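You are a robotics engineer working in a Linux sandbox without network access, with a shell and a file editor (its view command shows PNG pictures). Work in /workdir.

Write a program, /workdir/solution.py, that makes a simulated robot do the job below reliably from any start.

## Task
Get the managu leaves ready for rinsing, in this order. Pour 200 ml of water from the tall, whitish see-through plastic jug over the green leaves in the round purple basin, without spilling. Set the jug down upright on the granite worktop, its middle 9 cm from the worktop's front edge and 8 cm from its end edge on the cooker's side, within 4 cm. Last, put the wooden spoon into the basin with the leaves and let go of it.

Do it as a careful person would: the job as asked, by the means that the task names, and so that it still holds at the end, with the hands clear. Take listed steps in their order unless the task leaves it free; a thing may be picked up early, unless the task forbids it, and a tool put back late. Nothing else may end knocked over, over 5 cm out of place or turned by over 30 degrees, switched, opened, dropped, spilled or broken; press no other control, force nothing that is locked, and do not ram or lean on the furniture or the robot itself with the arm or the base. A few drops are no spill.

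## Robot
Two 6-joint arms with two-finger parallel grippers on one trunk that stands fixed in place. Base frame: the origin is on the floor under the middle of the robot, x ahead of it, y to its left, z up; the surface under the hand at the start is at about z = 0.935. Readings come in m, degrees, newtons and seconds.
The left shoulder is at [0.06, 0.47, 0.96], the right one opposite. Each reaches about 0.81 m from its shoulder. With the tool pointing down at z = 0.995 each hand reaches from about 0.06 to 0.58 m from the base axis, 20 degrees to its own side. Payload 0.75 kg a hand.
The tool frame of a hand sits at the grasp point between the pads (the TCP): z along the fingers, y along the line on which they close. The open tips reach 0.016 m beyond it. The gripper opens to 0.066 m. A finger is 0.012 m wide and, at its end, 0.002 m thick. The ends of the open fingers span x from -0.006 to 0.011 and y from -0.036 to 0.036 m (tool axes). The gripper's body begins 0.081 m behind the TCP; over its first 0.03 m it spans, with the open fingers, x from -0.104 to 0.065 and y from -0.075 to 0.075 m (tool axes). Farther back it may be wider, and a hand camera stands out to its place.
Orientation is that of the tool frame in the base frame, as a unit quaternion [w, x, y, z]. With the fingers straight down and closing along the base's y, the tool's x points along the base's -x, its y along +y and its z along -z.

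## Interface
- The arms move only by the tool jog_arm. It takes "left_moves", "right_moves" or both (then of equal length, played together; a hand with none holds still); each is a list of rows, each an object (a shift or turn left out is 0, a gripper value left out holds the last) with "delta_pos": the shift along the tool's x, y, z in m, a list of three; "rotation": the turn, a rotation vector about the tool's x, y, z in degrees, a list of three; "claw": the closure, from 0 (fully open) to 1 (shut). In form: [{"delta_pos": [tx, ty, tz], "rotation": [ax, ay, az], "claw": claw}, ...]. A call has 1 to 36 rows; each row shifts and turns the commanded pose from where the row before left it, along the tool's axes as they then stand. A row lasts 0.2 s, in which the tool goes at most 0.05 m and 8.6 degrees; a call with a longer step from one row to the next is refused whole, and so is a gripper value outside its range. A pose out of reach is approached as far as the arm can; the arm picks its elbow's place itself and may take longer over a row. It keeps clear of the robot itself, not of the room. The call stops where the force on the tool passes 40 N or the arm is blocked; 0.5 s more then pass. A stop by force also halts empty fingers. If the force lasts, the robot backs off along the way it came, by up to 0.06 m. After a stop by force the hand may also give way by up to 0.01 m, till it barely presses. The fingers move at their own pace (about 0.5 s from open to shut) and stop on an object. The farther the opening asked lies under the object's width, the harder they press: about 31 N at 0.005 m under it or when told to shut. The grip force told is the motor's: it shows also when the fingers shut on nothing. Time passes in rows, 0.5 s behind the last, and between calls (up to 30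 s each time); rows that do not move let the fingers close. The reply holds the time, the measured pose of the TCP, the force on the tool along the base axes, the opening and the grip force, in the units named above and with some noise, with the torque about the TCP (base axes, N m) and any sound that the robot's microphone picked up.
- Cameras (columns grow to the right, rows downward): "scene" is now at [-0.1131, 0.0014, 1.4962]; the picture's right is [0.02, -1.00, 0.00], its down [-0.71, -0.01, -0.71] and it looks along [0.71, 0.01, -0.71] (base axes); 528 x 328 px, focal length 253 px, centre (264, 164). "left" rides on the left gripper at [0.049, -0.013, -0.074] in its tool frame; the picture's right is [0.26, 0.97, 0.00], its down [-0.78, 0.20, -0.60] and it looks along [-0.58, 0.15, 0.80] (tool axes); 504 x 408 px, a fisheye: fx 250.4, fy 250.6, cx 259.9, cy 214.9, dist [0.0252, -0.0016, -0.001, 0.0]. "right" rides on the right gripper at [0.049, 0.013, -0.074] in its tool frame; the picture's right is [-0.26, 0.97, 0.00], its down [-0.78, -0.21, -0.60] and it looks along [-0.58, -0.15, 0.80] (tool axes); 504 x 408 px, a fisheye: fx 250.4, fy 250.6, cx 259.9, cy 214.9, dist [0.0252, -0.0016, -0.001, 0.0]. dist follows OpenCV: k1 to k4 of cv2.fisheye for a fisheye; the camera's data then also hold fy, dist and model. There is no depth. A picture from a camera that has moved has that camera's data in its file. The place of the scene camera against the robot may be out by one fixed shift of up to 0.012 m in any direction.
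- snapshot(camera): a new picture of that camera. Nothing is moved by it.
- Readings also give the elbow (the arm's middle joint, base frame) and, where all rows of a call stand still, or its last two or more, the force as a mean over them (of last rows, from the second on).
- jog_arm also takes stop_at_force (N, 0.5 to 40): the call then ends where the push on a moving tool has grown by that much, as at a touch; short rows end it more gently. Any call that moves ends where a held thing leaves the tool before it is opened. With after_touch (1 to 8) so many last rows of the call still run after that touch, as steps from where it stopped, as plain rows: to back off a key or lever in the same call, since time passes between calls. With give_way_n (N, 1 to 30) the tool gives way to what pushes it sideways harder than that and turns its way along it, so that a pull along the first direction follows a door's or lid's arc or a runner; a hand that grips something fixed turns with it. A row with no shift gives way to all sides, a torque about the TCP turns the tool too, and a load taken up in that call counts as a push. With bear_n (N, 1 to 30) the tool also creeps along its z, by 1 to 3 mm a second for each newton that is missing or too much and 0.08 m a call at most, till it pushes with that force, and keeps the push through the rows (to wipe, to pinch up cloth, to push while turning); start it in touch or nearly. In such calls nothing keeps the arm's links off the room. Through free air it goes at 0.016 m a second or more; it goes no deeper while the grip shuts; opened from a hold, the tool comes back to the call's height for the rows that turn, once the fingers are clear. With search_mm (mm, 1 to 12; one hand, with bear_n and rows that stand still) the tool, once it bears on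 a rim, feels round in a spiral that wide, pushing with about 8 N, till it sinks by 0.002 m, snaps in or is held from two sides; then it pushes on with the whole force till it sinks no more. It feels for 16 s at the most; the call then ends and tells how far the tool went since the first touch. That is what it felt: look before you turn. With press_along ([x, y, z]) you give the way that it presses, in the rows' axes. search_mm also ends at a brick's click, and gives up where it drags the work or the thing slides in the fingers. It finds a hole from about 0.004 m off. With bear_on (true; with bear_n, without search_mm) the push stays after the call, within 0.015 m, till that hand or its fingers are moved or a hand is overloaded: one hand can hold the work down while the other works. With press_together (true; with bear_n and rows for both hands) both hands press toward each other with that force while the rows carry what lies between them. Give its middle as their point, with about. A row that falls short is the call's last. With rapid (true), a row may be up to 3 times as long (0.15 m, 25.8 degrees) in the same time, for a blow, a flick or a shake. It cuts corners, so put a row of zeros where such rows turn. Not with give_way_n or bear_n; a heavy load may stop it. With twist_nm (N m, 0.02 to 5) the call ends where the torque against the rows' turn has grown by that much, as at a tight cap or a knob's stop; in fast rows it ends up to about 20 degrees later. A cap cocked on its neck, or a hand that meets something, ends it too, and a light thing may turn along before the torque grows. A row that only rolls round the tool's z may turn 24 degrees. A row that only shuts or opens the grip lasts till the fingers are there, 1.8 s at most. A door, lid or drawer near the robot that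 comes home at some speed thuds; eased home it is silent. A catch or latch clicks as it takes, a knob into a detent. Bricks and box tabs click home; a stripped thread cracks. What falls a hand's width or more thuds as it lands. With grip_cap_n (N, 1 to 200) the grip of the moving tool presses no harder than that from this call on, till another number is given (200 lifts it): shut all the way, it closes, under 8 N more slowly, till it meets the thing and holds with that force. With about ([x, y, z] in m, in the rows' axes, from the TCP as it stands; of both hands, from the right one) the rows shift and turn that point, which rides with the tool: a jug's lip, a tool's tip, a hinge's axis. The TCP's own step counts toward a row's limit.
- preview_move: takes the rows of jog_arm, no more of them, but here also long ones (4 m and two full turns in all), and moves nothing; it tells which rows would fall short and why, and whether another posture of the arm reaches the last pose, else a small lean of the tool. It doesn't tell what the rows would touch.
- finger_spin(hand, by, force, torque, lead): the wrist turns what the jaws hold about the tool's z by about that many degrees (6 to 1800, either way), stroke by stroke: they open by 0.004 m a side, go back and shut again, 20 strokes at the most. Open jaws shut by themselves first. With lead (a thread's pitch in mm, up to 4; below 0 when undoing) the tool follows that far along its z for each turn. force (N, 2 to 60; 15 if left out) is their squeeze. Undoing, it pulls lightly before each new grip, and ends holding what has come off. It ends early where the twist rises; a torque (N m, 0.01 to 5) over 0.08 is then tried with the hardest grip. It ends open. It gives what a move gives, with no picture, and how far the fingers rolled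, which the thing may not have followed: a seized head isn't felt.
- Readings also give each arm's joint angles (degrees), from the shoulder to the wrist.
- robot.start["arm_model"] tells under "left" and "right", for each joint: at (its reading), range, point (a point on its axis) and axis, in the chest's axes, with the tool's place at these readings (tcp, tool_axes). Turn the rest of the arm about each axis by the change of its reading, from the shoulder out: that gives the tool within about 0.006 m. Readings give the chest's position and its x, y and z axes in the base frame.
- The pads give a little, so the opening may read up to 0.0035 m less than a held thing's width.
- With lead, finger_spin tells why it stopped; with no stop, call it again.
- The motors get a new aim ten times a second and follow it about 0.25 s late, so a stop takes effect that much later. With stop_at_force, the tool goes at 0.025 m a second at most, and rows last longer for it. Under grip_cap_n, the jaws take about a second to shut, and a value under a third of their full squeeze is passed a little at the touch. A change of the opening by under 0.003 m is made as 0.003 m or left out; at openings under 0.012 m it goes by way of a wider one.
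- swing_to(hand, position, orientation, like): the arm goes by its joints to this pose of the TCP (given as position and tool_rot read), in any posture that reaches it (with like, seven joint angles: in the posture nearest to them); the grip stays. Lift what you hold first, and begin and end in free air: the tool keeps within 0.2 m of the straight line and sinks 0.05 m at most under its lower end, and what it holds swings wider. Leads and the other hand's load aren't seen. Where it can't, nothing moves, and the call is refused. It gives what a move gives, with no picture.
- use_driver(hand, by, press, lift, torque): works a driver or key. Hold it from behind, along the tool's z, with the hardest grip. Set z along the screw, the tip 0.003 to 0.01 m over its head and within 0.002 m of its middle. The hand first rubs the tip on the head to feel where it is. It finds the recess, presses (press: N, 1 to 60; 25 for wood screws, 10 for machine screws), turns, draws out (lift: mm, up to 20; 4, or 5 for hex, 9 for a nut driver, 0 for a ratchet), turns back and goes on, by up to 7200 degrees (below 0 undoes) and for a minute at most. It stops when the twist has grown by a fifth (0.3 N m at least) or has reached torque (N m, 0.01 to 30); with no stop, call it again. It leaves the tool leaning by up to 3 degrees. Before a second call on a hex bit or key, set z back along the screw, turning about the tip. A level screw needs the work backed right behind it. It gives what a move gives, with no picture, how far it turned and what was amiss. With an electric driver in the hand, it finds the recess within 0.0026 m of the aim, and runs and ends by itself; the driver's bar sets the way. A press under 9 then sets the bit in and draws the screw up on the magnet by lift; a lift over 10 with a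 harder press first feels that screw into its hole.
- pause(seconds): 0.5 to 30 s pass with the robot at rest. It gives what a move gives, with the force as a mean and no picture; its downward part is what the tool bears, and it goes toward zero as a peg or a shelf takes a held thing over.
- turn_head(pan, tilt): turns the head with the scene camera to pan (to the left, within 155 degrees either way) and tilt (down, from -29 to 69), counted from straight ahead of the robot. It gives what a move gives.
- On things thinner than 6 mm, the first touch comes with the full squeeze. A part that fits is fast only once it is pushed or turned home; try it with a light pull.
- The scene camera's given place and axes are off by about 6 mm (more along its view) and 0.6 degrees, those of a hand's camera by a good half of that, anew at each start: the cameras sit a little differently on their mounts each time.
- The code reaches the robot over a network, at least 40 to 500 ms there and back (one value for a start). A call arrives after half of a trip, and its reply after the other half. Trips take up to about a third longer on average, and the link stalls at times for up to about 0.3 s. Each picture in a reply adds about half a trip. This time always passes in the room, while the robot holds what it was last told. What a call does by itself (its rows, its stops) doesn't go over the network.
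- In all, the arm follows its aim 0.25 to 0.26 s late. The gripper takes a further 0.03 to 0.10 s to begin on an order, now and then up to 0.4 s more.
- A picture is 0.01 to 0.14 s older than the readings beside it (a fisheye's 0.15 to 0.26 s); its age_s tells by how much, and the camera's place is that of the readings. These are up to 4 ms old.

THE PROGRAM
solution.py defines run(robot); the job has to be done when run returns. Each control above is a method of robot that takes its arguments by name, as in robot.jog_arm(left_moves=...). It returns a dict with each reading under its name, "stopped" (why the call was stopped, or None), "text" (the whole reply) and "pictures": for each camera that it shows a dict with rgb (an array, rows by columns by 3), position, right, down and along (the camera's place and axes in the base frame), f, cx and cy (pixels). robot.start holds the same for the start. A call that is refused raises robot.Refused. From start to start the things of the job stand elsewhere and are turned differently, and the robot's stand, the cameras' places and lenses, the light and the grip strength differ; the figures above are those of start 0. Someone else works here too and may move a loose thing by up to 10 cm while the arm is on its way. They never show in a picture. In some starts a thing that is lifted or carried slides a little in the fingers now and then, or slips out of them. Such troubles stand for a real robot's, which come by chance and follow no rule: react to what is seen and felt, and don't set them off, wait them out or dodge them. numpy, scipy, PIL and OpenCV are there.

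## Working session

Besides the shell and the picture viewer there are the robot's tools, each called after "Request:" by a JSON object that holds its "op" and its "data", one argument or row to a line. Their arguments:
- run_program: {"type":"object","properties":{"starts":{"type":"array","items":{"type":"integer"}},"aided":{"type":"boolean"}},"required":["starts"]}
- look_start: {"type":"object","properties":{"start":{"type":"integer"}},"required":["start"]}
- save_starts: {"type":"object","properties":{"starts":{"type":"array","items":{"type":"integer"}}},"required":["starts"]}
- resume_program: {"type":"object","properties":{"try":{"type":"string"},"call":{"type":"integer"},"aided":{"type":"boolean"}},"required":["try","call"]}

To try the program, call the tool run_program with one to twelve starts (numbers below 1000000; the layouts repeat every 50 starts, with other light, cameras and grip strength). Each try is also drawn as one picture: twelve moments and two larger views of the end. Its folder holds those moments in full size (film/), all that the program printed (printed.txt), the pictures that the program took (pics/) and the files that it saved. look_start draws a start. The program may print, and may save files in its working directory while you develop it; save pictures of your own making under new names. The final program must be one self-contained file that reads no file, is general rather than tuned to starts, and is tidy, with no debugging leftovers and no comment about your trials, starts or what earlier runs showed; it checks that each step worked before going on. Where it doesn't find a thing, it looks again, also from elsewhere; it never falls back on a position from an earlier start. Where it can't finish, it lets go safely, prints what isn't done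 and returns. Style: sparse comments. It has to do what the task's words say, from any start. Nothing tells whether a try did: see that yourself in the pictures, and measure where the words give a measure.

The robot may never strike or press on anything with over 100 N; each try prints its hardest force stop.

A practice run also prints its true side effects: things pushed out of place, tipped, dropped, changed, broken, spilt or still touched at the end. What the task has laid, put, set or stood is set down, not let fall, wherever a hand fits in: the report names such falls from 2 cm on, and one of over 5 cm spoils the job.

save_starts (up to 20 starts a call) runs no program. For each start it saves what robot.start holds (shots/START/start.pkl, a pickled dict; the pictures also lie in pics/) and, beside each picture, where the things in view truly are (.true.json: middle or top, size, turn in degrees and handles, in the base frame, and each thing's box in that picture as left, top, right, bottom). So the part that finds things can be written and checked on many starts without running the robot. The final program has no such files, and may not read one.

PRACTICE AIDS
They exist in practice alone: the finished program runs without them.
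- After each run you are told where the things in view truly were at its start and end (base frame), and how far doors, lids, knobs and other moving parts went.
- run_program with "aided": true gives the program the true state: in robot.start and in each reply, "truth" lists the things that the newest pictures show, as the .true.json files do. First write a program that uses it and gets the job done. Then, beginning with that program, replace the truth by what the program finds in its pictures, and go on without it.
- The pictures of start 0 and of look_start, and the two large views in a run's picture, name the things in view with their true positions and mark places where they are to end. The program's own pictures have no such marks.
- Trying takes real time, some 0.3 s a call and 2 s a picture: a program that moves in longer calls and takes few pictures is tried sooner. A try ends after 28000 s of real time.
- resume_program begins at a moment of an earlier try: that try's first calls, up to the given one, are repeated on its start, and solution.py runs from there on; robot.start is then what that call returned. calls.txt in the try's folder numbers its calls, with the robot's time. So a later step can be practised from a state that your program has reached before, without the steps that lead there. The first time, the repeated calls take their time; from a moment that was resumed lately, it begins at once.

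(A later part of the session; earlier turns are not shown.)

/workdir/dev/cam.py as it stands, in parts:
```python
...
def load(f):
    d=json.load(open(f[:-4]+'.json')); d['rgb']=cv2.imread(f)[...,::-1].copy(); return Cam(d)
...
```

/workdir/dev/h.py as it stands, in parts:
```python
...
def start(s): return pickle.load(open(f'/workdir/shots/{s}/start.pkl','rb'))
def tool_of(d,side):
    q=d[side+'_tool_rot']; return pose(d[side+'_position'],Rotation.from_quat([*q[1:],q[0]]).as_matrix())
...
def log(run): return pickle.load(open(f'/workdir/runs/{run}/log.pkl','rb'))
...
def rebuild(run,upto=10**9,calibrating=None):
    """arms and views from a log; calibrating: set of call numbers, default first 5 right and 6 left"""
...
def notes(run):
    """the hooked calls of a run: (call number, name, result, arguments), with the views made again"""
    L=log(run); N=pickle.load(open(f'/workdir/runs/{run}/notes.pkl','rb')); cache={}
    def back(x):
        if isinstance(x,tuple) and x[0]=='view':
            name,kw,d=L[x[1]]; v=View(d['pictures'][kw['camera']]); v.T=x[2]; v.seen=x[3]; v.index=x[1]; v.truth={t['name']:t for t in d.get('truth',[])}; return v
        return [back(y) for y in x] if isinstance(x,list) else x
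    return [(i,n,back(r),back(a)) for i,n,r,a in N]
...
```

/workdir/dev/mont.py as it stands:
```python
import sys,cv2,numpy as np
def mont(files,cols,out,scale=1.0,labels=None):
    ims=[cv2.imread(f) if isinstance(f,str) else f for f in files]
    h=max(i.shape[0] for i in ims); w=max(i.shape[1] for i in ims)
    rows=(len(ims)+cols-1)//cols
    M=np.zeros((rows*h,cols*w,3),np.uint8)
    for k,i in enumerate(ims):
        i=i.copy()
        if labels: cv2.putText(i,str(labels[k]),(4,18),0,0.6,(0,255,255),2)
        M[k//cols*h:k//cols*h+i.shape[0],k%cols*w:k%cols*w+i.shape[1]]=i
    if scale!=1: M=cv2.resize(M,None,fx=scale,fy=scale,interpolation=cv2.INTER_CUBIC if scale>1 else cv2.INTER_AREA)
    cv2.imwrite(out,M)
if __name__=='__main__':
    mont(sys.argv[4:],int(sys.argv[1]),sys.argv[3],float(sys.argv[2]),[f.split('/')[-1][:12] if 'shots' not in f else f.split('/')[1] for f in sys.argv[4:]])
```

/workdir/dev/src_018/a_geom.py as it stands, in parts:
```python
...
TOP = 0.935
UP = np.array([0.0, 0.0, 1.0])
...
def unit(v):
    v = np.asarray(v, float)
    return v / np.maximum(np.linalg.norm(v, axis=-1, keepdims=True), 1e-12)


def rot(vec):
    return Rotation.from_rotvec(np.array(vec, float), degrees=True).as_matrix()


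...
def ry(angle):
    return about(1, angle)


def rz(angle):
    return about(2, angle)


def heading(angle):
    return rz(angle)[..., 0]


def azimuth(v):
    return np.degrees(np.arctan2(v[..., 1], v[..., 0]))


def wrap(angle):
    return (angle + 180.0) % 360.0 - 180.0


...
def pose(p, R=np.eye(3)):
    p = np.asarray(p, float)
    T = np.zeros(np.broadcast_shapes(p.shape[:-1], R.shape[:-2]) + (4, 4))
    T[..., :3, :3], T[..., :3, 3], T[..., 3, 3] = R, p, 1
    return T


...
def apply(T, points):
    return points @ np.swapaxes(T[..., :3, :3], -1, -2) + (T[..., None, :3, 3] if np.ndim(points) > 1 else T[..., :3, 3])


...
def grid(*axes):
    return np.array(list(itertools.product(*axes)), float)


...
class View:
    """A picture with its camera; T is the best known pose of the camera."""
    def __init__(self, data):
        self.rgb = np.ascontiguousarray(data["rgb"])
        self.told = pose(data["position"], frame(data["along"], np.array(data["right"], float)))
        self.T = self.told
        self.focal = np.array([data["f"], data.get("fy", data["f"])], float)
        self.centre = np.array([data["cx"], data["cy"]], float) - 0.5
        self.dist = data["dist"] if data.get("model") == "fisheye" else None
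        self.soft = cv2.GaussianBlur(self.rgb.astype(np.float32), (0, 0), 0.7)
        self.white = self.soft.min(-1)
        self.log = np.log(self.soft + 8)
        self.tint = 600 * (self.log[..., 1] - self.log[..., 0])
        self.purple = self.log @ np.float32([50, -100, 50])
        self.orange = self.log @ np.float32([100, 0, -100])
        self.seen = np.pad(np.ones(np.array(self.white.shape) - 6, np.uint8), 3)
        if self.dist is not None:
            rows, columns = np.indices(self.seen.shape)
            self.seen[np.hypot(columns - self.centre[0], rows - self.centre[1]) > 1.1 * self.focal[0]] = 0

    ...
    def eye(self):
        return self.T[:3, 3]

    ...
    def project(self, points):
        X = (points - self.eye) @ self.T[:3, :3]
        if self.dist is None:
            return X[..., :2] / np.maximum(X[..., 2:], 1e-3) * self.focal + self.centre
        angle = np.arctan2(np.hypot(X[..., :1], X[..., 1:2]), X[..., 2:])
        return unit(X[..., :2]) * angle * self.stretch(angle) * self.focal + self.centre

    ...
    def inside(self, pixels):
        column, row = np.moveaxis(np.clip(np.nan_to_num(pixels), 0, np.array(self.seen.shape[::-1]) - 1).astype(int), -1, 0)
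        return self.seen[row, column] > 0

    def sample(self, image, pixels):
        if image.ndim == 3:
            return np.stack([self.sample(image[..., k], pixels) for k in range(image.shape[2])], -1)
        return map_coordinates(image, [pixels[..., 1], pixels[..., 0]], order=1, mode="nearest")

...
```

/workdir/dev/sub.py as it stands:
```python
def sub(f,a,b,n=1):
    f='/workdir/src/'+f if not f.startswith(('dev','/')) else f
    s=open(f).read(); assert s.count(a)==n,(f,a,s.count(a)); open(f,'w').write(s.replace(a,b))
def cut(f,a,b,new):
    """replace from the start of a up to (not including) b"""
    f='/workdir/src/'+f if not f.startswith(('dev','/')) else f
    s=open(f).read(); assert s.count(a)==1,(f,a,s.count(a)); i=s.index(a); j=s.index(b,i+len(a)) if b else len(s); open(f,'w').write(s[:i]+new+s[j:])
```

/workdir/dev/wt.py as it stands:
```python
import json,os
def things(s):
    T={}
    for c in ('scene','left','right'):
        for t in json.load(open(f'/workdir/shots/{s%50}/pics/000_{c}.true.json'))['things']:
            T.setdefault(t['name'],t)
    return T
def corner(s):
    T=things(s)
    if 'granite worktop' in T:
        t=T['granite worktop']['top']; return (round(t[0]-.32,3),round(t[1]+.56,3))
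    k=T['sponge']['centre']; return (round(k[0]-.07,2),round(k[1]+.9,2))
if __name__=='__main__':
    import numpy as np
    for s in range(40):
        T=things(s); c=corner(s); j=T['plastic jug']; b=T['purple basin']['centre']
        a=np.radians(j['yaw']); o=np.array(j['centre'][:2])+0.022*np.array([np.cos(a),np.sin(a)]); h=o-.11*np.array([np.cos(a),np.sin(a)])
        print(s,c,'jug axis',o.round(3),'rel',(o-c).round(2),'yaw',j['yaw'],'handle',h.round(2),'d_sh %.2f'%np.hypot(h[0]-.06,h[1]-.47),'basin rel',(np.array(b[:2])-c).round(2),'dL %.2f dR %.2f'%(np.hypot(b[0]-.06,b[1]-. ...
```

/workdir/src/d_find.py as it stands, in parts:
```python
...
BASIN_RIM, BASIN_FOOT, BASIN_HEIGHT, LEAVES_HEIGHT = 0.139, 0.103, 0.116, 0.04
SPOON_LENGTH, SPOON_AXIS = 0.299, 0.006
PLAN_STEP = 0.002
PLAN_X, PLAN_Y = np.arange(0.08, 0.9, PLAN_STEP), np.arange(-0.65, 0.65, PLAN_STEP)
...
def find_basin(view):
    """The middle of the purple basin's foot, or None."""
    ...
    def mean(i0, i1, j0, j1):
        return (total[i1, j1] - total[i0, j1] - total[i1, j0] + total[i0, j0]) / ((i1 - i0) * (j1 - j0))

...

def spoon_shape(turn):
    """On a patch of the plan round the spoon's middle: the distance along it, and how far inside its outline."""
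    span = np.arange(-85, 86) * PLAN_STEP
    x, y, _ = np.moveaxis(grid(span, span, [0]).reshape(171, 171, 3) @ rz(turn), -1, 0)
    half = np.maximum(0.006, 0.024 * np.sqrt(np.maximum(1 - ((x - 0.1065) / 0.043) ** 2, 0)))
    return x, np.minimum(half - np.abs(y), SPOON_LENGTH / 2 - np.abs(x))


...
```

```bash
cd /workdir; cat > dev/e7.py <<'E'
exec(open('/workdir/dev/sub.py').read())
sub('a_geom.py','''        self.orange = self.log @ np.float32([100, 0, -100])
''','''        orange = self.log @ np.float32([100, 0, -100])
        self.wood = np.clip(np.minimum(orange - np.median(orange[np.abs(orange) < 30]) - 24, -self.tint / 6) / 12, -1, 1)
''')
cut('d_find.py','def spoon_shape(turn):','','''def spoon_mask(points):
    """For points in the spoon's frame, which has x toward the bowl: 1 within its outline, -1 just outside, else 0."""
    x, y = points[..., 0], np.abs(points[..., 1])
    half = np.maximum(0.0055, 0.024 * np.sqrt(np.maximum(1 - ((x - 0.1065) / 0.043) ** 2, 0)))
    depth = np.minimum(half - y, SPOON_LENGTH / 2 - np.abs(x))
    return np.tanh(depth / 0.001) * (depth > -0.008)


SPOON_PATCH = grid(np.arange(-0.156, 0.16, 0.006), np.arange(-0.03, 0.031, 0.0025), [0])
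SPOON_PATCH = SPOON_PATCH[spoon_mask(SPOON_PATCH) != 0]


def wood_at(view, points, corner):
    """From -1 to 1, how wooden these points look; 0 where they are hidden or not seen against the worktop."""
    px, rays = view.project(points), points - view.eye
    behind = view.eye + rays * (view.eye[2] - TOP) / np.maximum(-rays[..., 2:], 1e-3)
    return view.sample(view.wood, px) * (view.inside(px) & (behind[..., 0] > corner[0]) & (behind[..., 1] < corner[1]))


def spoon_score(views, spoons, corner):
    return sum(wood_at(view, apply(spoons, SPOON_PATCH), corner) for view in views) @ spoon_mask(SPOON_PATCH) / len(SPOON_PATCH)


def fit_spoon(views, corner, spoon, spans, hinge=np.zeros(3)):
    """The spoon's pose that suits the pictures best, within these spans of its shifts and its turns about the hinge."""
    x, steps = np.zeros(6), np.linspace(-1, 1, 13)
    for scale, pair in itertools.product((1, 0.4, 0.12), ([1, 5], [2, 4], [0, 3], [0, 4])):
        tries = np.tile(x, (len(steps) ** 2, 1))
        tries[:, pair] += scale * grid(steps, steps) * np.array(spans)[pair]
        tries = np.unique(tries, axis=0)
        spoons = spoon @ pose(hinge + tries[:, :3], rot(tries[:, 3:])) @ pose(-hinge)
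        best = np.argmax(spoon_score(views, spoons, corner) - np.abs(tries) @ [0.8, 0.3, 0.3, 0, 0.001, 0.001])
        x = tries[best]
    return spoons[best]


def shows_spoon(view, corner, spoon):
    points = SPOON_PATCH[spoon_mask(SPOON_PATCH) > 0.9]
    wood = wood_at(view, apply(spoon, points), corner)
    parts = [wood[(wood != 0) & (np.abs(points[:, 0] - x) < 0.025)] for x in np.arange(-0.125, 0.13, 0.05)]
    shares = [np.mean(part > 0) for part in parts if len(part) > 8]
    return len(shares) > 1 and np.mean(shares) > 0.7


def lies_flat(spoon):
    return np.abs(spoon[2, 3] - TOP - SPOON_AXIS) + np.abs(spoon[2, 0]) * SPOON_LENGTH / 2 < 0.014


def find_spoon(views, corner):
    """The pose of the wooden spoon, or None; from a single picture it is taken to lie on the worktop."""
    heights = TOP + np.arange(SPOON_AXIS, 0.14 if len(views) > 1 else 0.01, 0.008)
    places = grid(PLAN_X[::2], PLAN_Y[::2], [0]).reshape(len(PLAN_X[::2]), -1, 3)
    wood = np.max([sum(wood_at(view, places + z * UP, corner) for view in views) for z in heights], 0)
    patch = grid(*[np.arange(-42, 43) * 2 * PLAN_STEP] * 2, [0]).reshape(85, 85, 3)
    turns = np.arange(0, 360, 4)
    score = np.array([cv2.filter2D(wood + len(views), -1, spoon_mask(patch @ rz(turn))) for turn in turns])
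    k, i, j = np.unravel_index(np.argmax(score), score.shape)
    z, pitch = grid(heights, np.arange(-40, 41, 4) * (len(views) > 1)).T
    spoons = pose(places[i, j] + z[:, None] * UP, rz(turns[k]) @ ry(pitch))
    spoon = spoons[np.argmax(spoon_score(views, spoons, corner))]
    if len(views) > 1:
        spoon = fit_spoon(views, corner, spoon, [0.03, 0.008, 0.012, 0, 6, 4])
    if lies_flat(spoon):
        spoon = pose([*spoon[:2, 3], TOP + SPOON_AXIS], rz(azimuth(spoon[:3, 0])))
        spoon = fit_spoon(views[-1:], corner, spoon, [0.02, 0.008, 0, 0, 0, 4])
    shown = [shows_spoon(view, corner, spoon) for view in views]
    return spoon if shown[-1] and sum(shown) >= min(len(views), 2) else None


def wood_in_basin(view, basin):
    """The area of wood that shows through the basin's mouth."""
    places = grid(*[np.arange(-0.12, 0.12, PLAN_STEP)] * 2, [BASIN_HEIGHT])
    px = view.project(basin + places[np.hypot(places[:, 0], places[:, 1]) < 0.12])
    return PLAN_STEP ** 2 * np.sum((view.sample(view.wood, px) > 0) & view.inside(px))
''')
E
python3 dev/e7.py; cat > dev/t.py <<'E'
exec(open('/workdir/dev/h.py').read())
def err(sp,t):
    if sp is None: return 'None'
    d=rz(-t['yaw'])@(sp[:3,3]-t['centre']); return 'd %5.1f %5.1f %5.1f mm yaw %.1f pitch %.0f/%d'%(*(1e3*d),wrap(azimuth(sp[:3,0])-t['yaw']),-np.degrees(np.arcsin(sp[2,0])),t.get('tilt',0))
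if sys.argv[1]=='scene':
  for s in range(40):
    t0=time.time(); v=View(start(s)['pictures']['scene']); c=np.array([*corner(s),TOP]); print(s,err(find_spoon([v],c),things(s)['wooden spoon']),'%.1f'%(wood_in_basin(v,find_basin(v))*1e4),'%.1fs'%(time.time()-t0))
else:
  for run in sys.argv[1:]:
    s=int(run.split('start')[1]); c=np.array([*corner(s),TOP]); L=log(run); N=pickle.load(open(f'runs/{run}/notes.pkl','rb'))
    seen={}
    for i,n,r,a in N:
        if n in('find_spoon','find_basin') and isinstance(a[0],tuple) and L[a[0][1]][1]['camera']=='right': seen[a[0][1]]=(n,a)
    snaps=[i for i,(n,kw,d) in enumerate(L) if n=='snapshot' and kw['camera']=='right']
    ends=[i for i,(n,a) in seen.items() if n=='find_spoon' and len(a)==2]
    for k in ends[:3]:
        last=[i for i in snaps if i<=k][-4:]
        A,V,_=rebuild(run,k,calibrating=set(snaps[:5]+last)); views=[V[i] for i in last]
        t=[v.truth['wooden spoon'] for v in views if 'wooden spoon' in v.truth]
        t0=time.time(); sp=find_spoon(views,c); print(run,k,t and err(sp,t[-1]),'%.1fs'%(time.time()-t0),sp is not None and [int(shows_spoon(v,c,sp)) for v in views],flush=True)
        del A,V
E
(python3 dev/t.py scene > /tmp/a.txt 2>&1; python3 dev/t.py 018_start35 019_start20 >> /tmp/a.txt 2>&1) & python3 dev/t.py 018_start2 019_start30 019_start16 016_start2 > /tmp/b.txt 2>&1; wait; cat /tmp/a.txt /tmp/b.txt
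```

```text
0 d   7.7  -5.7  -2.0 mm yaw -0.4 pitch -0/0 0.0 0.8s
1 d  18.0  -3.0  -2.0 mm yaw 0.5 pitch -0/0 0.0 0.8s
2 d   0.7  -4.2  -2.0 mm yaw 0.1 pitch -0/0 0.0 0.8s
3 d  -8.9  11.0  -2.0 mm yaw -0.8 pitch -0/0 0.0 0.9s
4 d   4.3   3.4  -2.0 mm yaw -0.0 pitch -0/0 0.0 0.9s
5 d   2.8   8.0  -2.0 mm yaw 0.3 pitch -0/0 0.0 0.7s
6 d -13.7  -4.7  -2.0 mm yaw -0.0 pitch -0/0 0.0 0.8s
7 d   8.0   1.3  -2.0 mm yaw -0.4 pitch -0/0 0.0 0.8s
8 d  -9.4   1.5  -2.0 mm yaw 1.0 pitch -0/0 0.0 0.9s
9 d   6.0  -7.1  -2.0 mm yaw 0.6 pitch -0/0 0.0 1.0s
10 d   7.3   3.8  -2.0 mm yaw 0.3 pitch -0/0 0.0 1.0s
11 d  -5.8   6.0  -2.0 mm yaw 0.9 pitch -0/0 0.0 1.1s
12 d  -1.1  -5.9  -2.0 mm yaw 0.4 pitch -0/0 0.0 1.0s
13 d   4.9 -12.3  -2.0 mm yaw -1.3 pitch -0/0 0.0 1.1s
14 d   1.4   0.5  -2.0 mm yaw -0.9 pitch -0/0 0.0 1.0s
15 d  -3.7  -2.3  -2.0 mm yaw -1.3 pitch -0/0 0.0 1.0s
16 d   7.1 -11.5  -2.0 mm yaw 0.3 pitch -0/0 0.0 0.9s
17 d  -9.5   1.8  -2.0 mm yaw -0.6 pitch -0/0 0.0 0.9s
18 d  -2.4 -12.9  -2.0 mm yaw -0.2 pitch -0/0 0.0 0.9s
19 d -18.1  -3.9  -2.0 mm yaw -1.1 pitch -0/0 0.0 0.9s
20 d   2.9   5.3  -2.0 mm yaw 0.3 pitch -0/0 0.0 1.2s
21 d -12.3  -2.3  -2.0 mm yaw -0.7 pitch -0/0 0.0 1.0s
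22 d  -5.2   5.6  -2.0 mm yaw 0.1 pitch -0/0 0.0 0.8s
23 d  -0.9   4.5  -2.0 mm yaw 0.1 pitch -0/0 0.0 0.9s
24 d -21.5  13.4  -2.0 mm yaw -0.4 pitch -0/0 0.0 0.9s
25 d  -1.3   4.4  -2.0 mm yaw -0.2 pitch -0/0 0.0 0.9s
26 d   4.0  -0.7  -2.0 mm yaw -0.5 pitch -0/0 0.0 1.1s
27 d  -0.2  -3.3  -2.0 mm yaw -0.7 pitch -0/0 0.0 1.3s
28 d -19.8  15.0  -2.0 mm yaw 1.8 pitch -0/0 0.0 1.1s
29 d   0.4   5.4  -2.0 mm yaw -0.5 pitch -0/0 0.0 1.0s
30 d  11.3   4.4  -2.0 mm yaw -1.6 pitch -0/0 0.0 1.0s
31 d  20.4 -12.0  -2.0 mm yaw 1.0 pitch -0/0 0.0 0.8s
32 d -13.6   8.8  -2.0 mm yaw -0.3 pitch -0/0 0.0 0.9s
33 d   4.7  -2.5  -2.0 mm yaw 1.3 pitch -0/0 0.0 1.0s
34 d   3.2   5.5  -2.0 mm yaw 0.6 pitch -0/0 0.0 0.8s
35 d  10.4   0.2  -2.0 mm yaw -0.0 pitch -0/0 0.0 1.0s
36 d  15.9  -3.4  -2.0 mm yaw -0.1 pitch -0/0 0.0 1.1s
37 d -18.0   0.5  -2.0 mm yaw -0.6 pitch -0/0 0.0 1.0s
38 d  -2.0  -4.2  -2.0 mm yaw 0.3 pitch -0/0 0.0 0.8s
39 d  -2.0  -5.2  -2.0 mm yaw 0.2 pitch -0/0 0.0 0.8s
018_start35 143 d  -2.6  -1.9  -2.0 mm yaw -0.7 pitch -0/0 3.8s [1, 1, 1, 1]
018_start35 178 None 3.2s False
018_start35 191 d -197.8 147.1  52.3 mm yaw 159.3 pitch 12/25 3.7s [0, 1, 0, 1]
019_start20 46 d   1.8   0.1  -2.0 mm yaw 0.8 pitch -0/0 2.9s [1, 1, 1, 1]
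019_start20 72 d   1.6  -1.1  -2.0 mm yaw 0.5 pitch -0/13 2.6s [1, 1, 1, 1]
019_start20 102 d   0.3  -0.7  -2.0 mm yaw 0.7 pitch -0/13 3.8s [1, 1, 1, 1]
018_start2 245 d   3.2   1.8  -2.0 mm yaw 0.6 pitch -0/0 4.3s [1, 1, 1, 1]
018_start2 276 d   3.1   0.9  -2.0 mm yaw 0.1 pitch -0/0 4.0s [1, 1, 1, 1]
018_start2 304 d   2.8   0.6  -2.0 mm yaw 0.5 pitch -0/0 3.8s [1, 1, 1, 1]
019_start30 42 d   0.5   0.7  -2.0 mm yaw 0.2 pitch -0/0 3.2s [1, 1, 1, 1]
019_start30 56 d   1.7   0.5  -2.0 mm yaw -0.3 pitch -0/0 3.2s [1, 1, 1, 1]
019_start30 91 d  -4.2  -0.0   1.0 mm yaw -0.2 pitch -0/172 3.8s [1, 1, 1, 1]
019_start16 42 d  -0.6   0.8  -2.0 mm yaw -0.9 pitch -0/0 2.5s [1, 1, 1, 1]
019_start16 73 d  -0.1  -0.1  -2.0 mm yaw -0.4 pitch -0/13 3.3s [1, 1, 1, 1]
019_start16 105 d  -7.0  -0.8  -2.0 mm yaw -0.7 pitch -0/13 2.5s [1, 1, 1, 1]
016_start2 174 d   0.4   1.4  -2.0 mm yaw 0.5 pitch -0/0 4.1s [1, 1, 1, 1]
016_start2 178 d  -1.3   1.1  -2.0 mm yaw 0.4 pitch -0/0 3.9s [1, 1, 1, 1]
016_start2 203 d  -3.9   2.0  -2.0 mm yaw 1.0 pitch -0/0 4.0s [1, 1, 1, 1]
```

```bash
cd /workdir; cat > dev/t2.py <<'E'
exec(open('/workdir/dev/h.py').read())
run='018_start35'; s=35; c=np.array([*corner(s),TOP]); L=log(run); ims=[]
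snaps=[i for i,(n,kw,d) in enumerate(L) if n=='snapshot' and kw['camera']=='right']
for k in (178,191):
    last=[i for i in snaps if i<=k][-4:]
    A,V,_=rebuild(run,k,calibrating=set(snaps[:5]+last)); views=[V[i] for i in last]
    _s=shows_spoon; shows_spoon=lambda *a:True; sp=find_spoon(views,c); shows_spoon=_s
    print(sp[:3,3],azimuth(sp[:3,0]),sp[2,0],views[-1].truth.get('wooden spoon'),[v.eye for v in views])
    for v in views:
        im=v.rgb[...,::-1].copy(); im[(v.wood>0)&(v.seen>0)]=(0,255,255); im[v.seen==0]//=3
        for u in v.project(apply(sp,grid(np.linspace(-.15,.15,16),[0],[0]))): cv2.circle(im,(int(u[0]),int(u[1])),2,(0,0,255),-1)
        ims.append(cv2.resize(im,None,fx=.75,fy=.75))
mont(ims,4,'dev/a.png',1)
E
python3 dev/t2.py
```

```text
[ 0.7434 -0.012   1.0735] 7.094413068273427 -0.043972101649202504 {'name': 'wooden spoon', 'centre': [0.529, 0.021, 1.017], 'size': [0.299, 0.048, 0.016], 'yaw': -150.0, 'tilt': 25, 'foot_top_z': [0.948, 1.086], 'handles': [[0.577, 0.049, 1.039]]} [array([ 0.4676, -0.1874,  1.2962]), array([ 0.5024, -0.0681,  1.2441]), array([ 0.5405, -0.1102,  1.241 ]), array([ 0.4838, -0.0775,  1.2205])]
[ 0.7739 -0.0065  1.0693] 9.304193113171756 -0.20719990831605337 {'name': 'wooden spoon', 'centre': [0.529, 0.022, 1.017], 'size': [0.299, 0.048, 0.016], 'yaw': -150.0, 'tilt': 25, 'foot_top_z': [0.947, 1.087], 'handles': [[0.577, 0.049, 1.039]]} [array([ 0.4857, -0.2572,  1.2965]), array([ 0.5049, -0.0648,  1.2412]), array([ 0.544 , -0.1086,  1.2454]), array([ 0.4852, -0.0768,  1.2242])]
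```

View /workdir/dev/a.png

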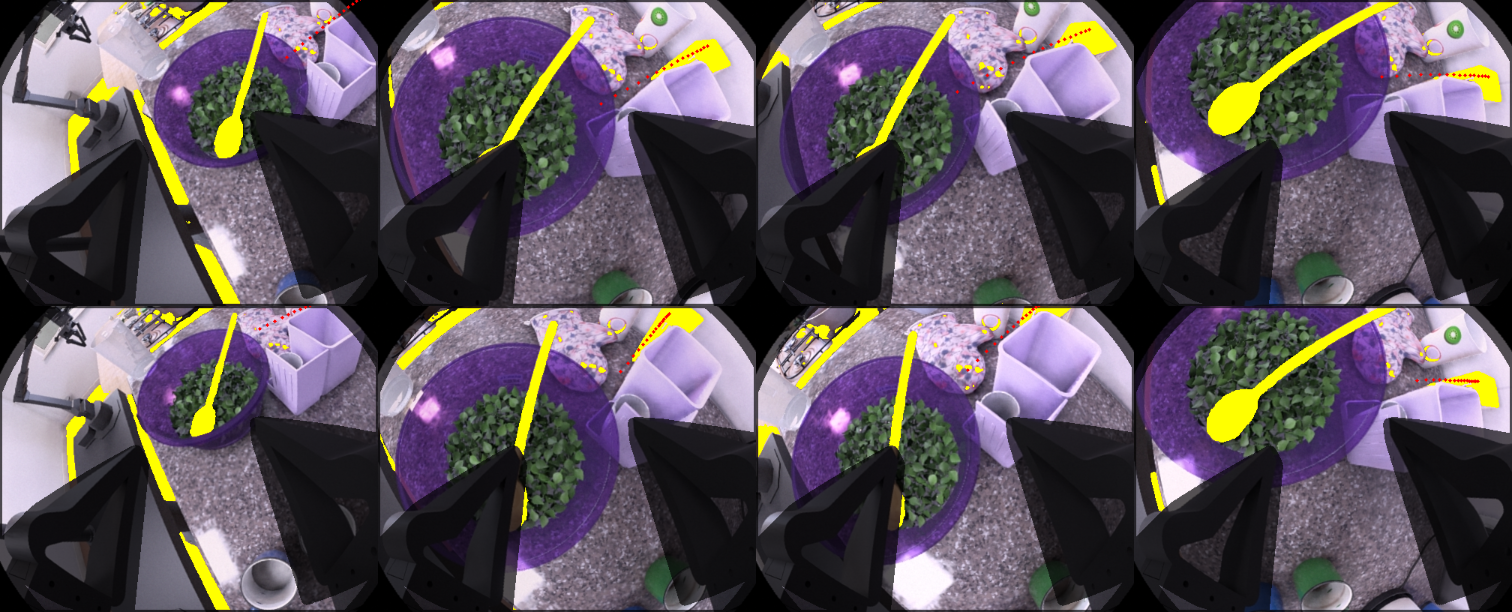

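```bash
cd /workdir; cat > dev/e7.py <<'E'
exec(open('/workdir/dev/sub.py').read())
cut('a_geom.py','        self.wood =','        self.seen = np.pad','''        orange -= np.median(orange[np.abs(orange) < 30])
        self.wood = np.clip(np.minimum(30 - np.abs(orange - 54), -self.tint / 6) / 12, -1, 1)
''')
cut('d_find.py','def find_spoon(views, corner):','    if len(views) > 1:\n        spoon = fit_spoon','''def find_spoon(views, corner):
    """The pose of the wooden spoon, or None; from a single picture it is taken to lie on the worktop."""
    heights = np.arange(SPOON_AXIS, 0.14 if len(views) > 1 else 0.01, 0.008)
    places = np.stack(np.meshgrid(PLAN_X[::2], PLAN_Y[::2], TOP + heights), -1).reshape(-1, 3)
    places = places[wood_at(views[-1], places, corner) > 0]
    places = places[sum(wood_at(view, places, corner) for view in views) > 0.4 * len(views)]
    if len(places) < 30:
        return None
    a, b = np.random.default_rng(0).choice(places, (2, 4000))
    lines = pose((a + b) / 2, rz(azimuth(b - a)) @ ry(np.degrees(np.arcsin(unit(a - b)[:, 2]))))
    axis = np.multiply.outer(np.arange(-0.18, 0.18, 0.006), heading(0))
    length = sum(wood_at(view, apply(lines, axis), corner) + 1 for view in views).sum(1)
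    spoons = (lines[np.argsort(-length)[:40:5], None, None] @ pose(axis[:, None], rz(np.array([0, 180])))).reshape(-1, 4, 4)
    spoon = spoons[np.argmax(spoon_score(views, spoons, corner))]
''')
E
python3 dev/e7.py; (python3 dev/t.py scene | awk '{printf "%s: %s %s %s %s %s| ", $1,$3,$4,$8,$11,$12}' > /tmp/a.txt 2>&1; python3 dev/t.py 018_start35 019_start20 >> /tmp/a.txt 2>&1) & python3 dev/t.py 018_start2 019_start30 019_start16 016_start2 > /tmp/b.txt 2>&1; wait; cat /tmp/a.txt /tmp/b.txt
```

```text
0: 4.4 -5.3 0.0 0.0 0.7s| 1: 18.0 -3.0 0.5 0.0 0.6s| 2: -0.0 -4.2 0.1 0.0 0.6s| 3: -11.5 11.1 -0.7 0.0 0.6s| 4: 2.5 3.8 -0.3 0.0 0.8s| 5: 1.4 8.4 0.5 0.0 0.7s| 6: -13.4 -4.7 -0.1 0.0 0.6s| 7: 8.0 1.3 -0.4 0.0 0.6s| 8: -9.2 1.6 1.0 0.0 0.6s| 9: 6.7 -7.2 0.6 0.0 0.6s| 10: 7.3 4.0 0.3 0.0 0.5s| 11: -6.2 6.1 0.9 0.0 0.7s| 12: -1.3 -5.9 0.4 0.0 0.7s| 13: 3.3 -12.2 -1.3 0.0 0.6s| 14: 2.1 0.4 -0.8 0.0 0.7s| 15: -3.8 -2.3 -1.4 0.0 0.8s| 16: 6.0 -11.5 0.4 0.0 0.6s| 17: -10.8 2.0 -0.6 0.0 0.7s| 18: -2.5 -12.9 -0.1 0.0 0.6s| 19: -19.5 -4.0 -1.4 0.0 0.6s| 20: 2.5 5.4 0.5 0.0 0.6s| 21: -11.9 -2.2 -0.7 0.0 0.7s| 22: -3.0 4.9 -0.5 0.0 0.5s| 23: -1.1 4.6 0.1 0.0 0.6s| 24: -21.5 13.4 -0.4 0.0 0.6s| 25: 0.4 4.3 -0.2 0.0 0.6s| 26: 2.9 -0.3 -0.3 0.0 0.7s| 27: -0.3 -3.2 -0.9 0.0 0.8s| 28: -24.5 14.3 0.9 0.0 0.7s| 29: 0.6 5.5 -0.4 0.0 0.5s| 30: 11.2 4.5 -1.5 0.0 0.6s| 31: 20.2 -11.8 1.1 0.0 0.7s| 32: -12.6 8.7 -0.4 0.0 0.9s| 33: 5.4 -2.6 1.1 0.0 0.8s| 34: 3.2 5.6 0.6 0.0 0.8s| 35: 10.3 0.4 0.2 0.0 0.9s| 36: 15.7 -3.4 -0.2 0.0 0.7s| 37: -16.1 0.3 -0.7 0.0 0.8s| 38: -0.9 -4.1 0.3 0.0 0.5s| 39: -2.0 -5.2 0.2 0.0 0.6s| 018_start35 143 d  -2.9  -1.8  -2.0 mm yaw -0.6 pitch -0/0 3.8s [1, 1, 1, 1]
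018_start35 178 d -13.0  -3.4 -16.4 mm yaw -6.8 pitch 34/25 2.8s [1, 1, 1, 1]
018_start35 191 d  -9.1   4.9   4.8 mm yaw 0.0 pitch 20/25 3.5s [1, 1, 1, 1]
019_start20 46 d   1.7   0.1  -2.0 mm yaw 0.8 pitch -0/0 4.0s [1, 1, 1, 1]
019_start20 72 d   1.7  -1.1  -2.0 mm yaw 0.6 pitch -0/13 4.4s [1, 1, 1, 1]
019_start20 102 d   0.6  -0.6  -2.0 mm yaw 0.7 pitch -0/13 3.3s [1, 1, 1, 1]
018_start2 245 d   3.2   1.8  -2.0 mm yaw 0.6 pitch -0/0 3.3s [1, 1, 1, 1]
018_start2 276 d   3.2   0.9  -2.0 mm yaw 0.1 pitch -0/0 3.2s [1, 1, 1, 1]
018_start2 304 d   3.0   0.7  -2.0 mm yaw 0.5 pitch -0/0 3.4s [1, 1, 1, 1]
019_start30 42 d   0.8   0.7  -2.0 mm yaw 0.2 pitch -0/0 3.3s [1, 1, 1, 1]
019_start30 56 d   1.8   0.4  -2.0 mm yaw -0.3 pitch -0/0 4.1s [1, 1, 1, 1]
019_start30 91 d  -4.0   0.0   1.0 mm yaw -0.3 pitch -0/172 3.8s [1, 1, 1, 1]
019_start16 42 d  -0.6   0.7  -2.0 mm yaw -0.8 pitch -0/0 3.8s [1, 1, 1, 1]
019_start16 73 d   0.0  -0.1  -2.0 mm yaw -0.4 pitch -0/13 3.5s [1, 1, 1, 1]
019_start16 105 d  -7.1  -0.7  -2.0 mm yaw -0.7 pitch -0/13 2.4s [1, 1, 1, 1]
016_start2 174 d   0.4   1.3  -2.0 mm yaw 0.5 pitch -0/0 3.1s [1, 1, 1, 1]
016_start2 178 d  -1.2   1.0  -2.0 mm yaw 0.4 pitch -0/0 2.9s [1, 1, 1, 1]
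016_start2 203 d  -1.0   1.7  -2.0 mm yaw 0.7 pitch -0/0 2.9s [1, 1, 1, 1]
```

```bash
cd /workdir; cat > dev/e7.py <<'E'
exec(open('/workdir/dev/sub.py').read())
cut('d_find.py','def fit_spoon(','def shows_spoon','''def fit_spoon(views, corner, spoon, spread, hinge=np.zeros(3)):
    """The spoon's pose that suits the pictures best, with about this spread of its shifts and turns about the hinge."""
    def placing(x):
        return spoon @ pose(hinge + x[..., :3], rot(x[..., 3:])) @ pose(-hinge)

    chance, x, ways = np.random.default_rng(0), np.zeros(6), np.diag(spread)
    for _ in range(14):
        tries = x + chance.normal(size=(120, len(ways))) @ ways
        score = spoon_score(views, placing(tries), corner) - np.abs(tries) @ [0.8, 0.3, 0.3, 0, 0.0005, 0.0005]
        best = tries[np.argsort(-score)[:16]]
        x, ways = best.mean(0), (best - x) / 4
    return placing(x)


''')
sub('d_find.py','[0.03, 0.008, 0.012, 0, 6, 4]','[0.015, 0.006, 0.008, 0, 5, 3]')
sub('d_find.py','[0.02, 0.008, 0, 0, 0, 4]','[0.01, 0.004, 0, 0, 0, 2]')
E
python3 dev/e7.py; (python3 dev/t.py 018_start35 019_start20 > /tmp/a.txt 2>&1) & python3 dev/t.py 019_start30 019_start16  > /tmp/b.txt 2>&1; wait; cat /tmp/a.txt /tmp/b.txt
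```

```text
018_start35 143 d  -2.4  -1.9  -2.0 mm yaw -0.7 pitch -0/0 3.6s [1, 1, 1, 1]
018_start35 178 d  -8.0   5.1   7.3 mm yaw 0.0 pitch 19/25 3.1s [1, 1, 1, 1]
018_start35 191 d  -9.9   5.3   6.3 mm yaw 0.5 pitch 19/25 3.7s [1, 1, 1, 1]
019_start20 46 d   1.7   0.0  -2.0 mm yaw 0.8 pitch -0/0 2.7s [1, 1, 1, 1]
019_start20 72 d   1.8  -1.1  -2.0 mm yaw 0.5 pitch -0/13 2.6s [1, 1, 1, 1]
019_start20 102 d   0.4  -0.6  -2.0 mm yaw 0.7 pitch -0/13 2.7s [1, 1, 1, 1]
019_start30 42 d   0.6   0.7  -2.0 mm yaw 0.2 pitch -0/0 3.5s [1, 1, 1, 1]
019_start30 56 d   1.7   0.5  -2.0 mm yaw -0.3 pitch -0/0 3.5s [1, 1, 1, 1]
019_start30 91 d  -4.0  -0.1   1.0 mm yaw -0.3 pitch -0/172 4.3s [1, 1, 1, 1]
019_start16 42 d  -0.7   0.7  -2.0 mm yaw -0.9 pitch -0/0 2.7s [1, 1, 1, 1]
019_start16 73 d   0.0  -0.1  -2.0 mm yaw -0.4 pitch -0/13 2.6s [1, 1, 1, 1]
019_start16 105 d  -7.0  -0.8  -2.0 mm yaw -0.6 pitch -0/13 2.6s [1, 1, 1, 1]
```

```bash
cd /workdir; cat > dev/inhand.py <<'E'
exec(open('/workdir/dev/h.py').read())
for run in sys.argv[1:]:
    L=log(run); out=[]
    for i,(n,kw,d) in enumerate(L):
        if n!='jog_arm' or 'right_moves' not in kw: continue
        t=[t for t in d.get('truth',[]) or [] if t['name']=='wooden spoon']
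        if .005<d['right_opening']<.02 and t:
            T=tool_of(d,'right'); p=apply(inv(T),np.array(t[0]['centre'])); out.append('%d:(%d %d %d)'%(i,*(p*1e3)))
        elif out: print(run,*out); out=[]
    del L
E
python3 dev/inhand.py 019_start{2,16,20,30,35} 018_start{8,12,16,30,35} 016_start{1,9}
```

```text
019_start2 55:(94 5 4) 56:(94 6 6) 58:(92 6 11) 59:(91 5 10) 60:(92 5 10) 62:(91 4 9)
019_start2 89:(-78 -10 88) 90:(-80 -8 85) 92:(-80 -3 87) 93:(-74 -2 94) 94:(-74 -2 93) 96:(-92 -4 68)
019_start16 53:(-44 -2 11) 54:(-44 -2 11)
019_start16 83:(88 3 -6) 84:(88 3 -4) 86:(88 2 -5) 88:(88 2 -5)
019_start16 115:(2 0 11) 116:(2 0 11) 118:(0 0 10) 119:(0 0 10) 120:(0 0 10) 121:(0 0 11) 123:(0 -1 10)
019_start20 54:(-24 0 14)
019_start20 82:(-3 0 10) 83:(-1 0 24)
019_start20 113:(-20 0 13) 114:(-20 0 13) 116:(-21 1 12) 117:(-21 0 12) 118:(-21 0 13) 120:(-21 0 12)
019_start30 67:(14 -17 31) 68:(18 -16 31)
019_start30 102:(-8 12 23) 103:(-10 11 22) 105:(-13 8 22) 106:(-13 8 22) 108:(-11 9 23)
019_start30 151:(27 -4 10) 152:(28 -4 10) 154:(23 -5 9) 155:(23 -5 9) 156:(23 -5 9) 158:(22 -6 7)
019_start35 52:(16 0 13) 53:(15 0 13) 55:(20 -1 11) 56:(19 4 12) 57:(20 4 12) 59:(19 3 12)
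019_start35 86:(-23 1 35) 87:(-23 0 34) 89:(-13 -3 36) 90:(-11 -3 37) 91:(-12 -3 37) 92:(-12 -3 37) 94:(-12 -2 37)
018_start8 187:(28 1 -21) 188:(31 1 -20) 190:(34 1 -19) 191:(34 2 -18) 192:(34 2 -19) 193:(33 2 -19) 195:(33 3 -19)
018_start12 152:(-86 -5 -7) 153:(-86 -4 -7) 155:(-87 -2 -8) 156:(-83 -1 -6) 157:(-83 -2 -6) 158:(-83 -2 -5) 159:(-83 -2 -6) 161:(-83 -2 -6)
018_start12 187:(-12 -1 36) 188:(-13 0 35) 190:(-18 1 34) 191:(-18 2 35) 192:(-18 1 35) 194:(-16 2 36)
018_start16 188:(52 2 12) 189:(52 3 13) 191:(50 1 11) 192:(53 0 7) 193:(53 0 7) 195:(53 0 9)
018_start16 221:(15 0 7) 222:(15 0 7) 228:(15 0 7) 229:(15 0 7) 230:(15 0 7) 231:(16 0 7) 233:(16 0 7)
018_start30 198:(10 2 18)
018_start30 236:(1 2 17)
018_start30 277:(-5 3 12) 278:(-6 2 12) 280:(-13 7 12) 281:(-13 6 13) 283:(-13 6 13)
018_start35 156:(28 4 -26) 157:(29 4 -24) 159:(35 0 -21) 160:(36 4 -20) 161:(36 4 -21) 163:(38 4 -19)
016_start1 166:(-28 0 13) 167:(-28 0 12) 169:(-20 -3 12) 170:(-20 -3 11) 171:(-20 -2 11) 172:(-20 -2 12) 174:(-20 -1 11)
016_start9 145:(-28 -1 8) 146:(-29 -1 8) 148:(-26 -2 9) 149:(-26 -3 9) 150:(-26 -2 10) 151:(-27 -2 9) 153:(-26 -3 10)
```

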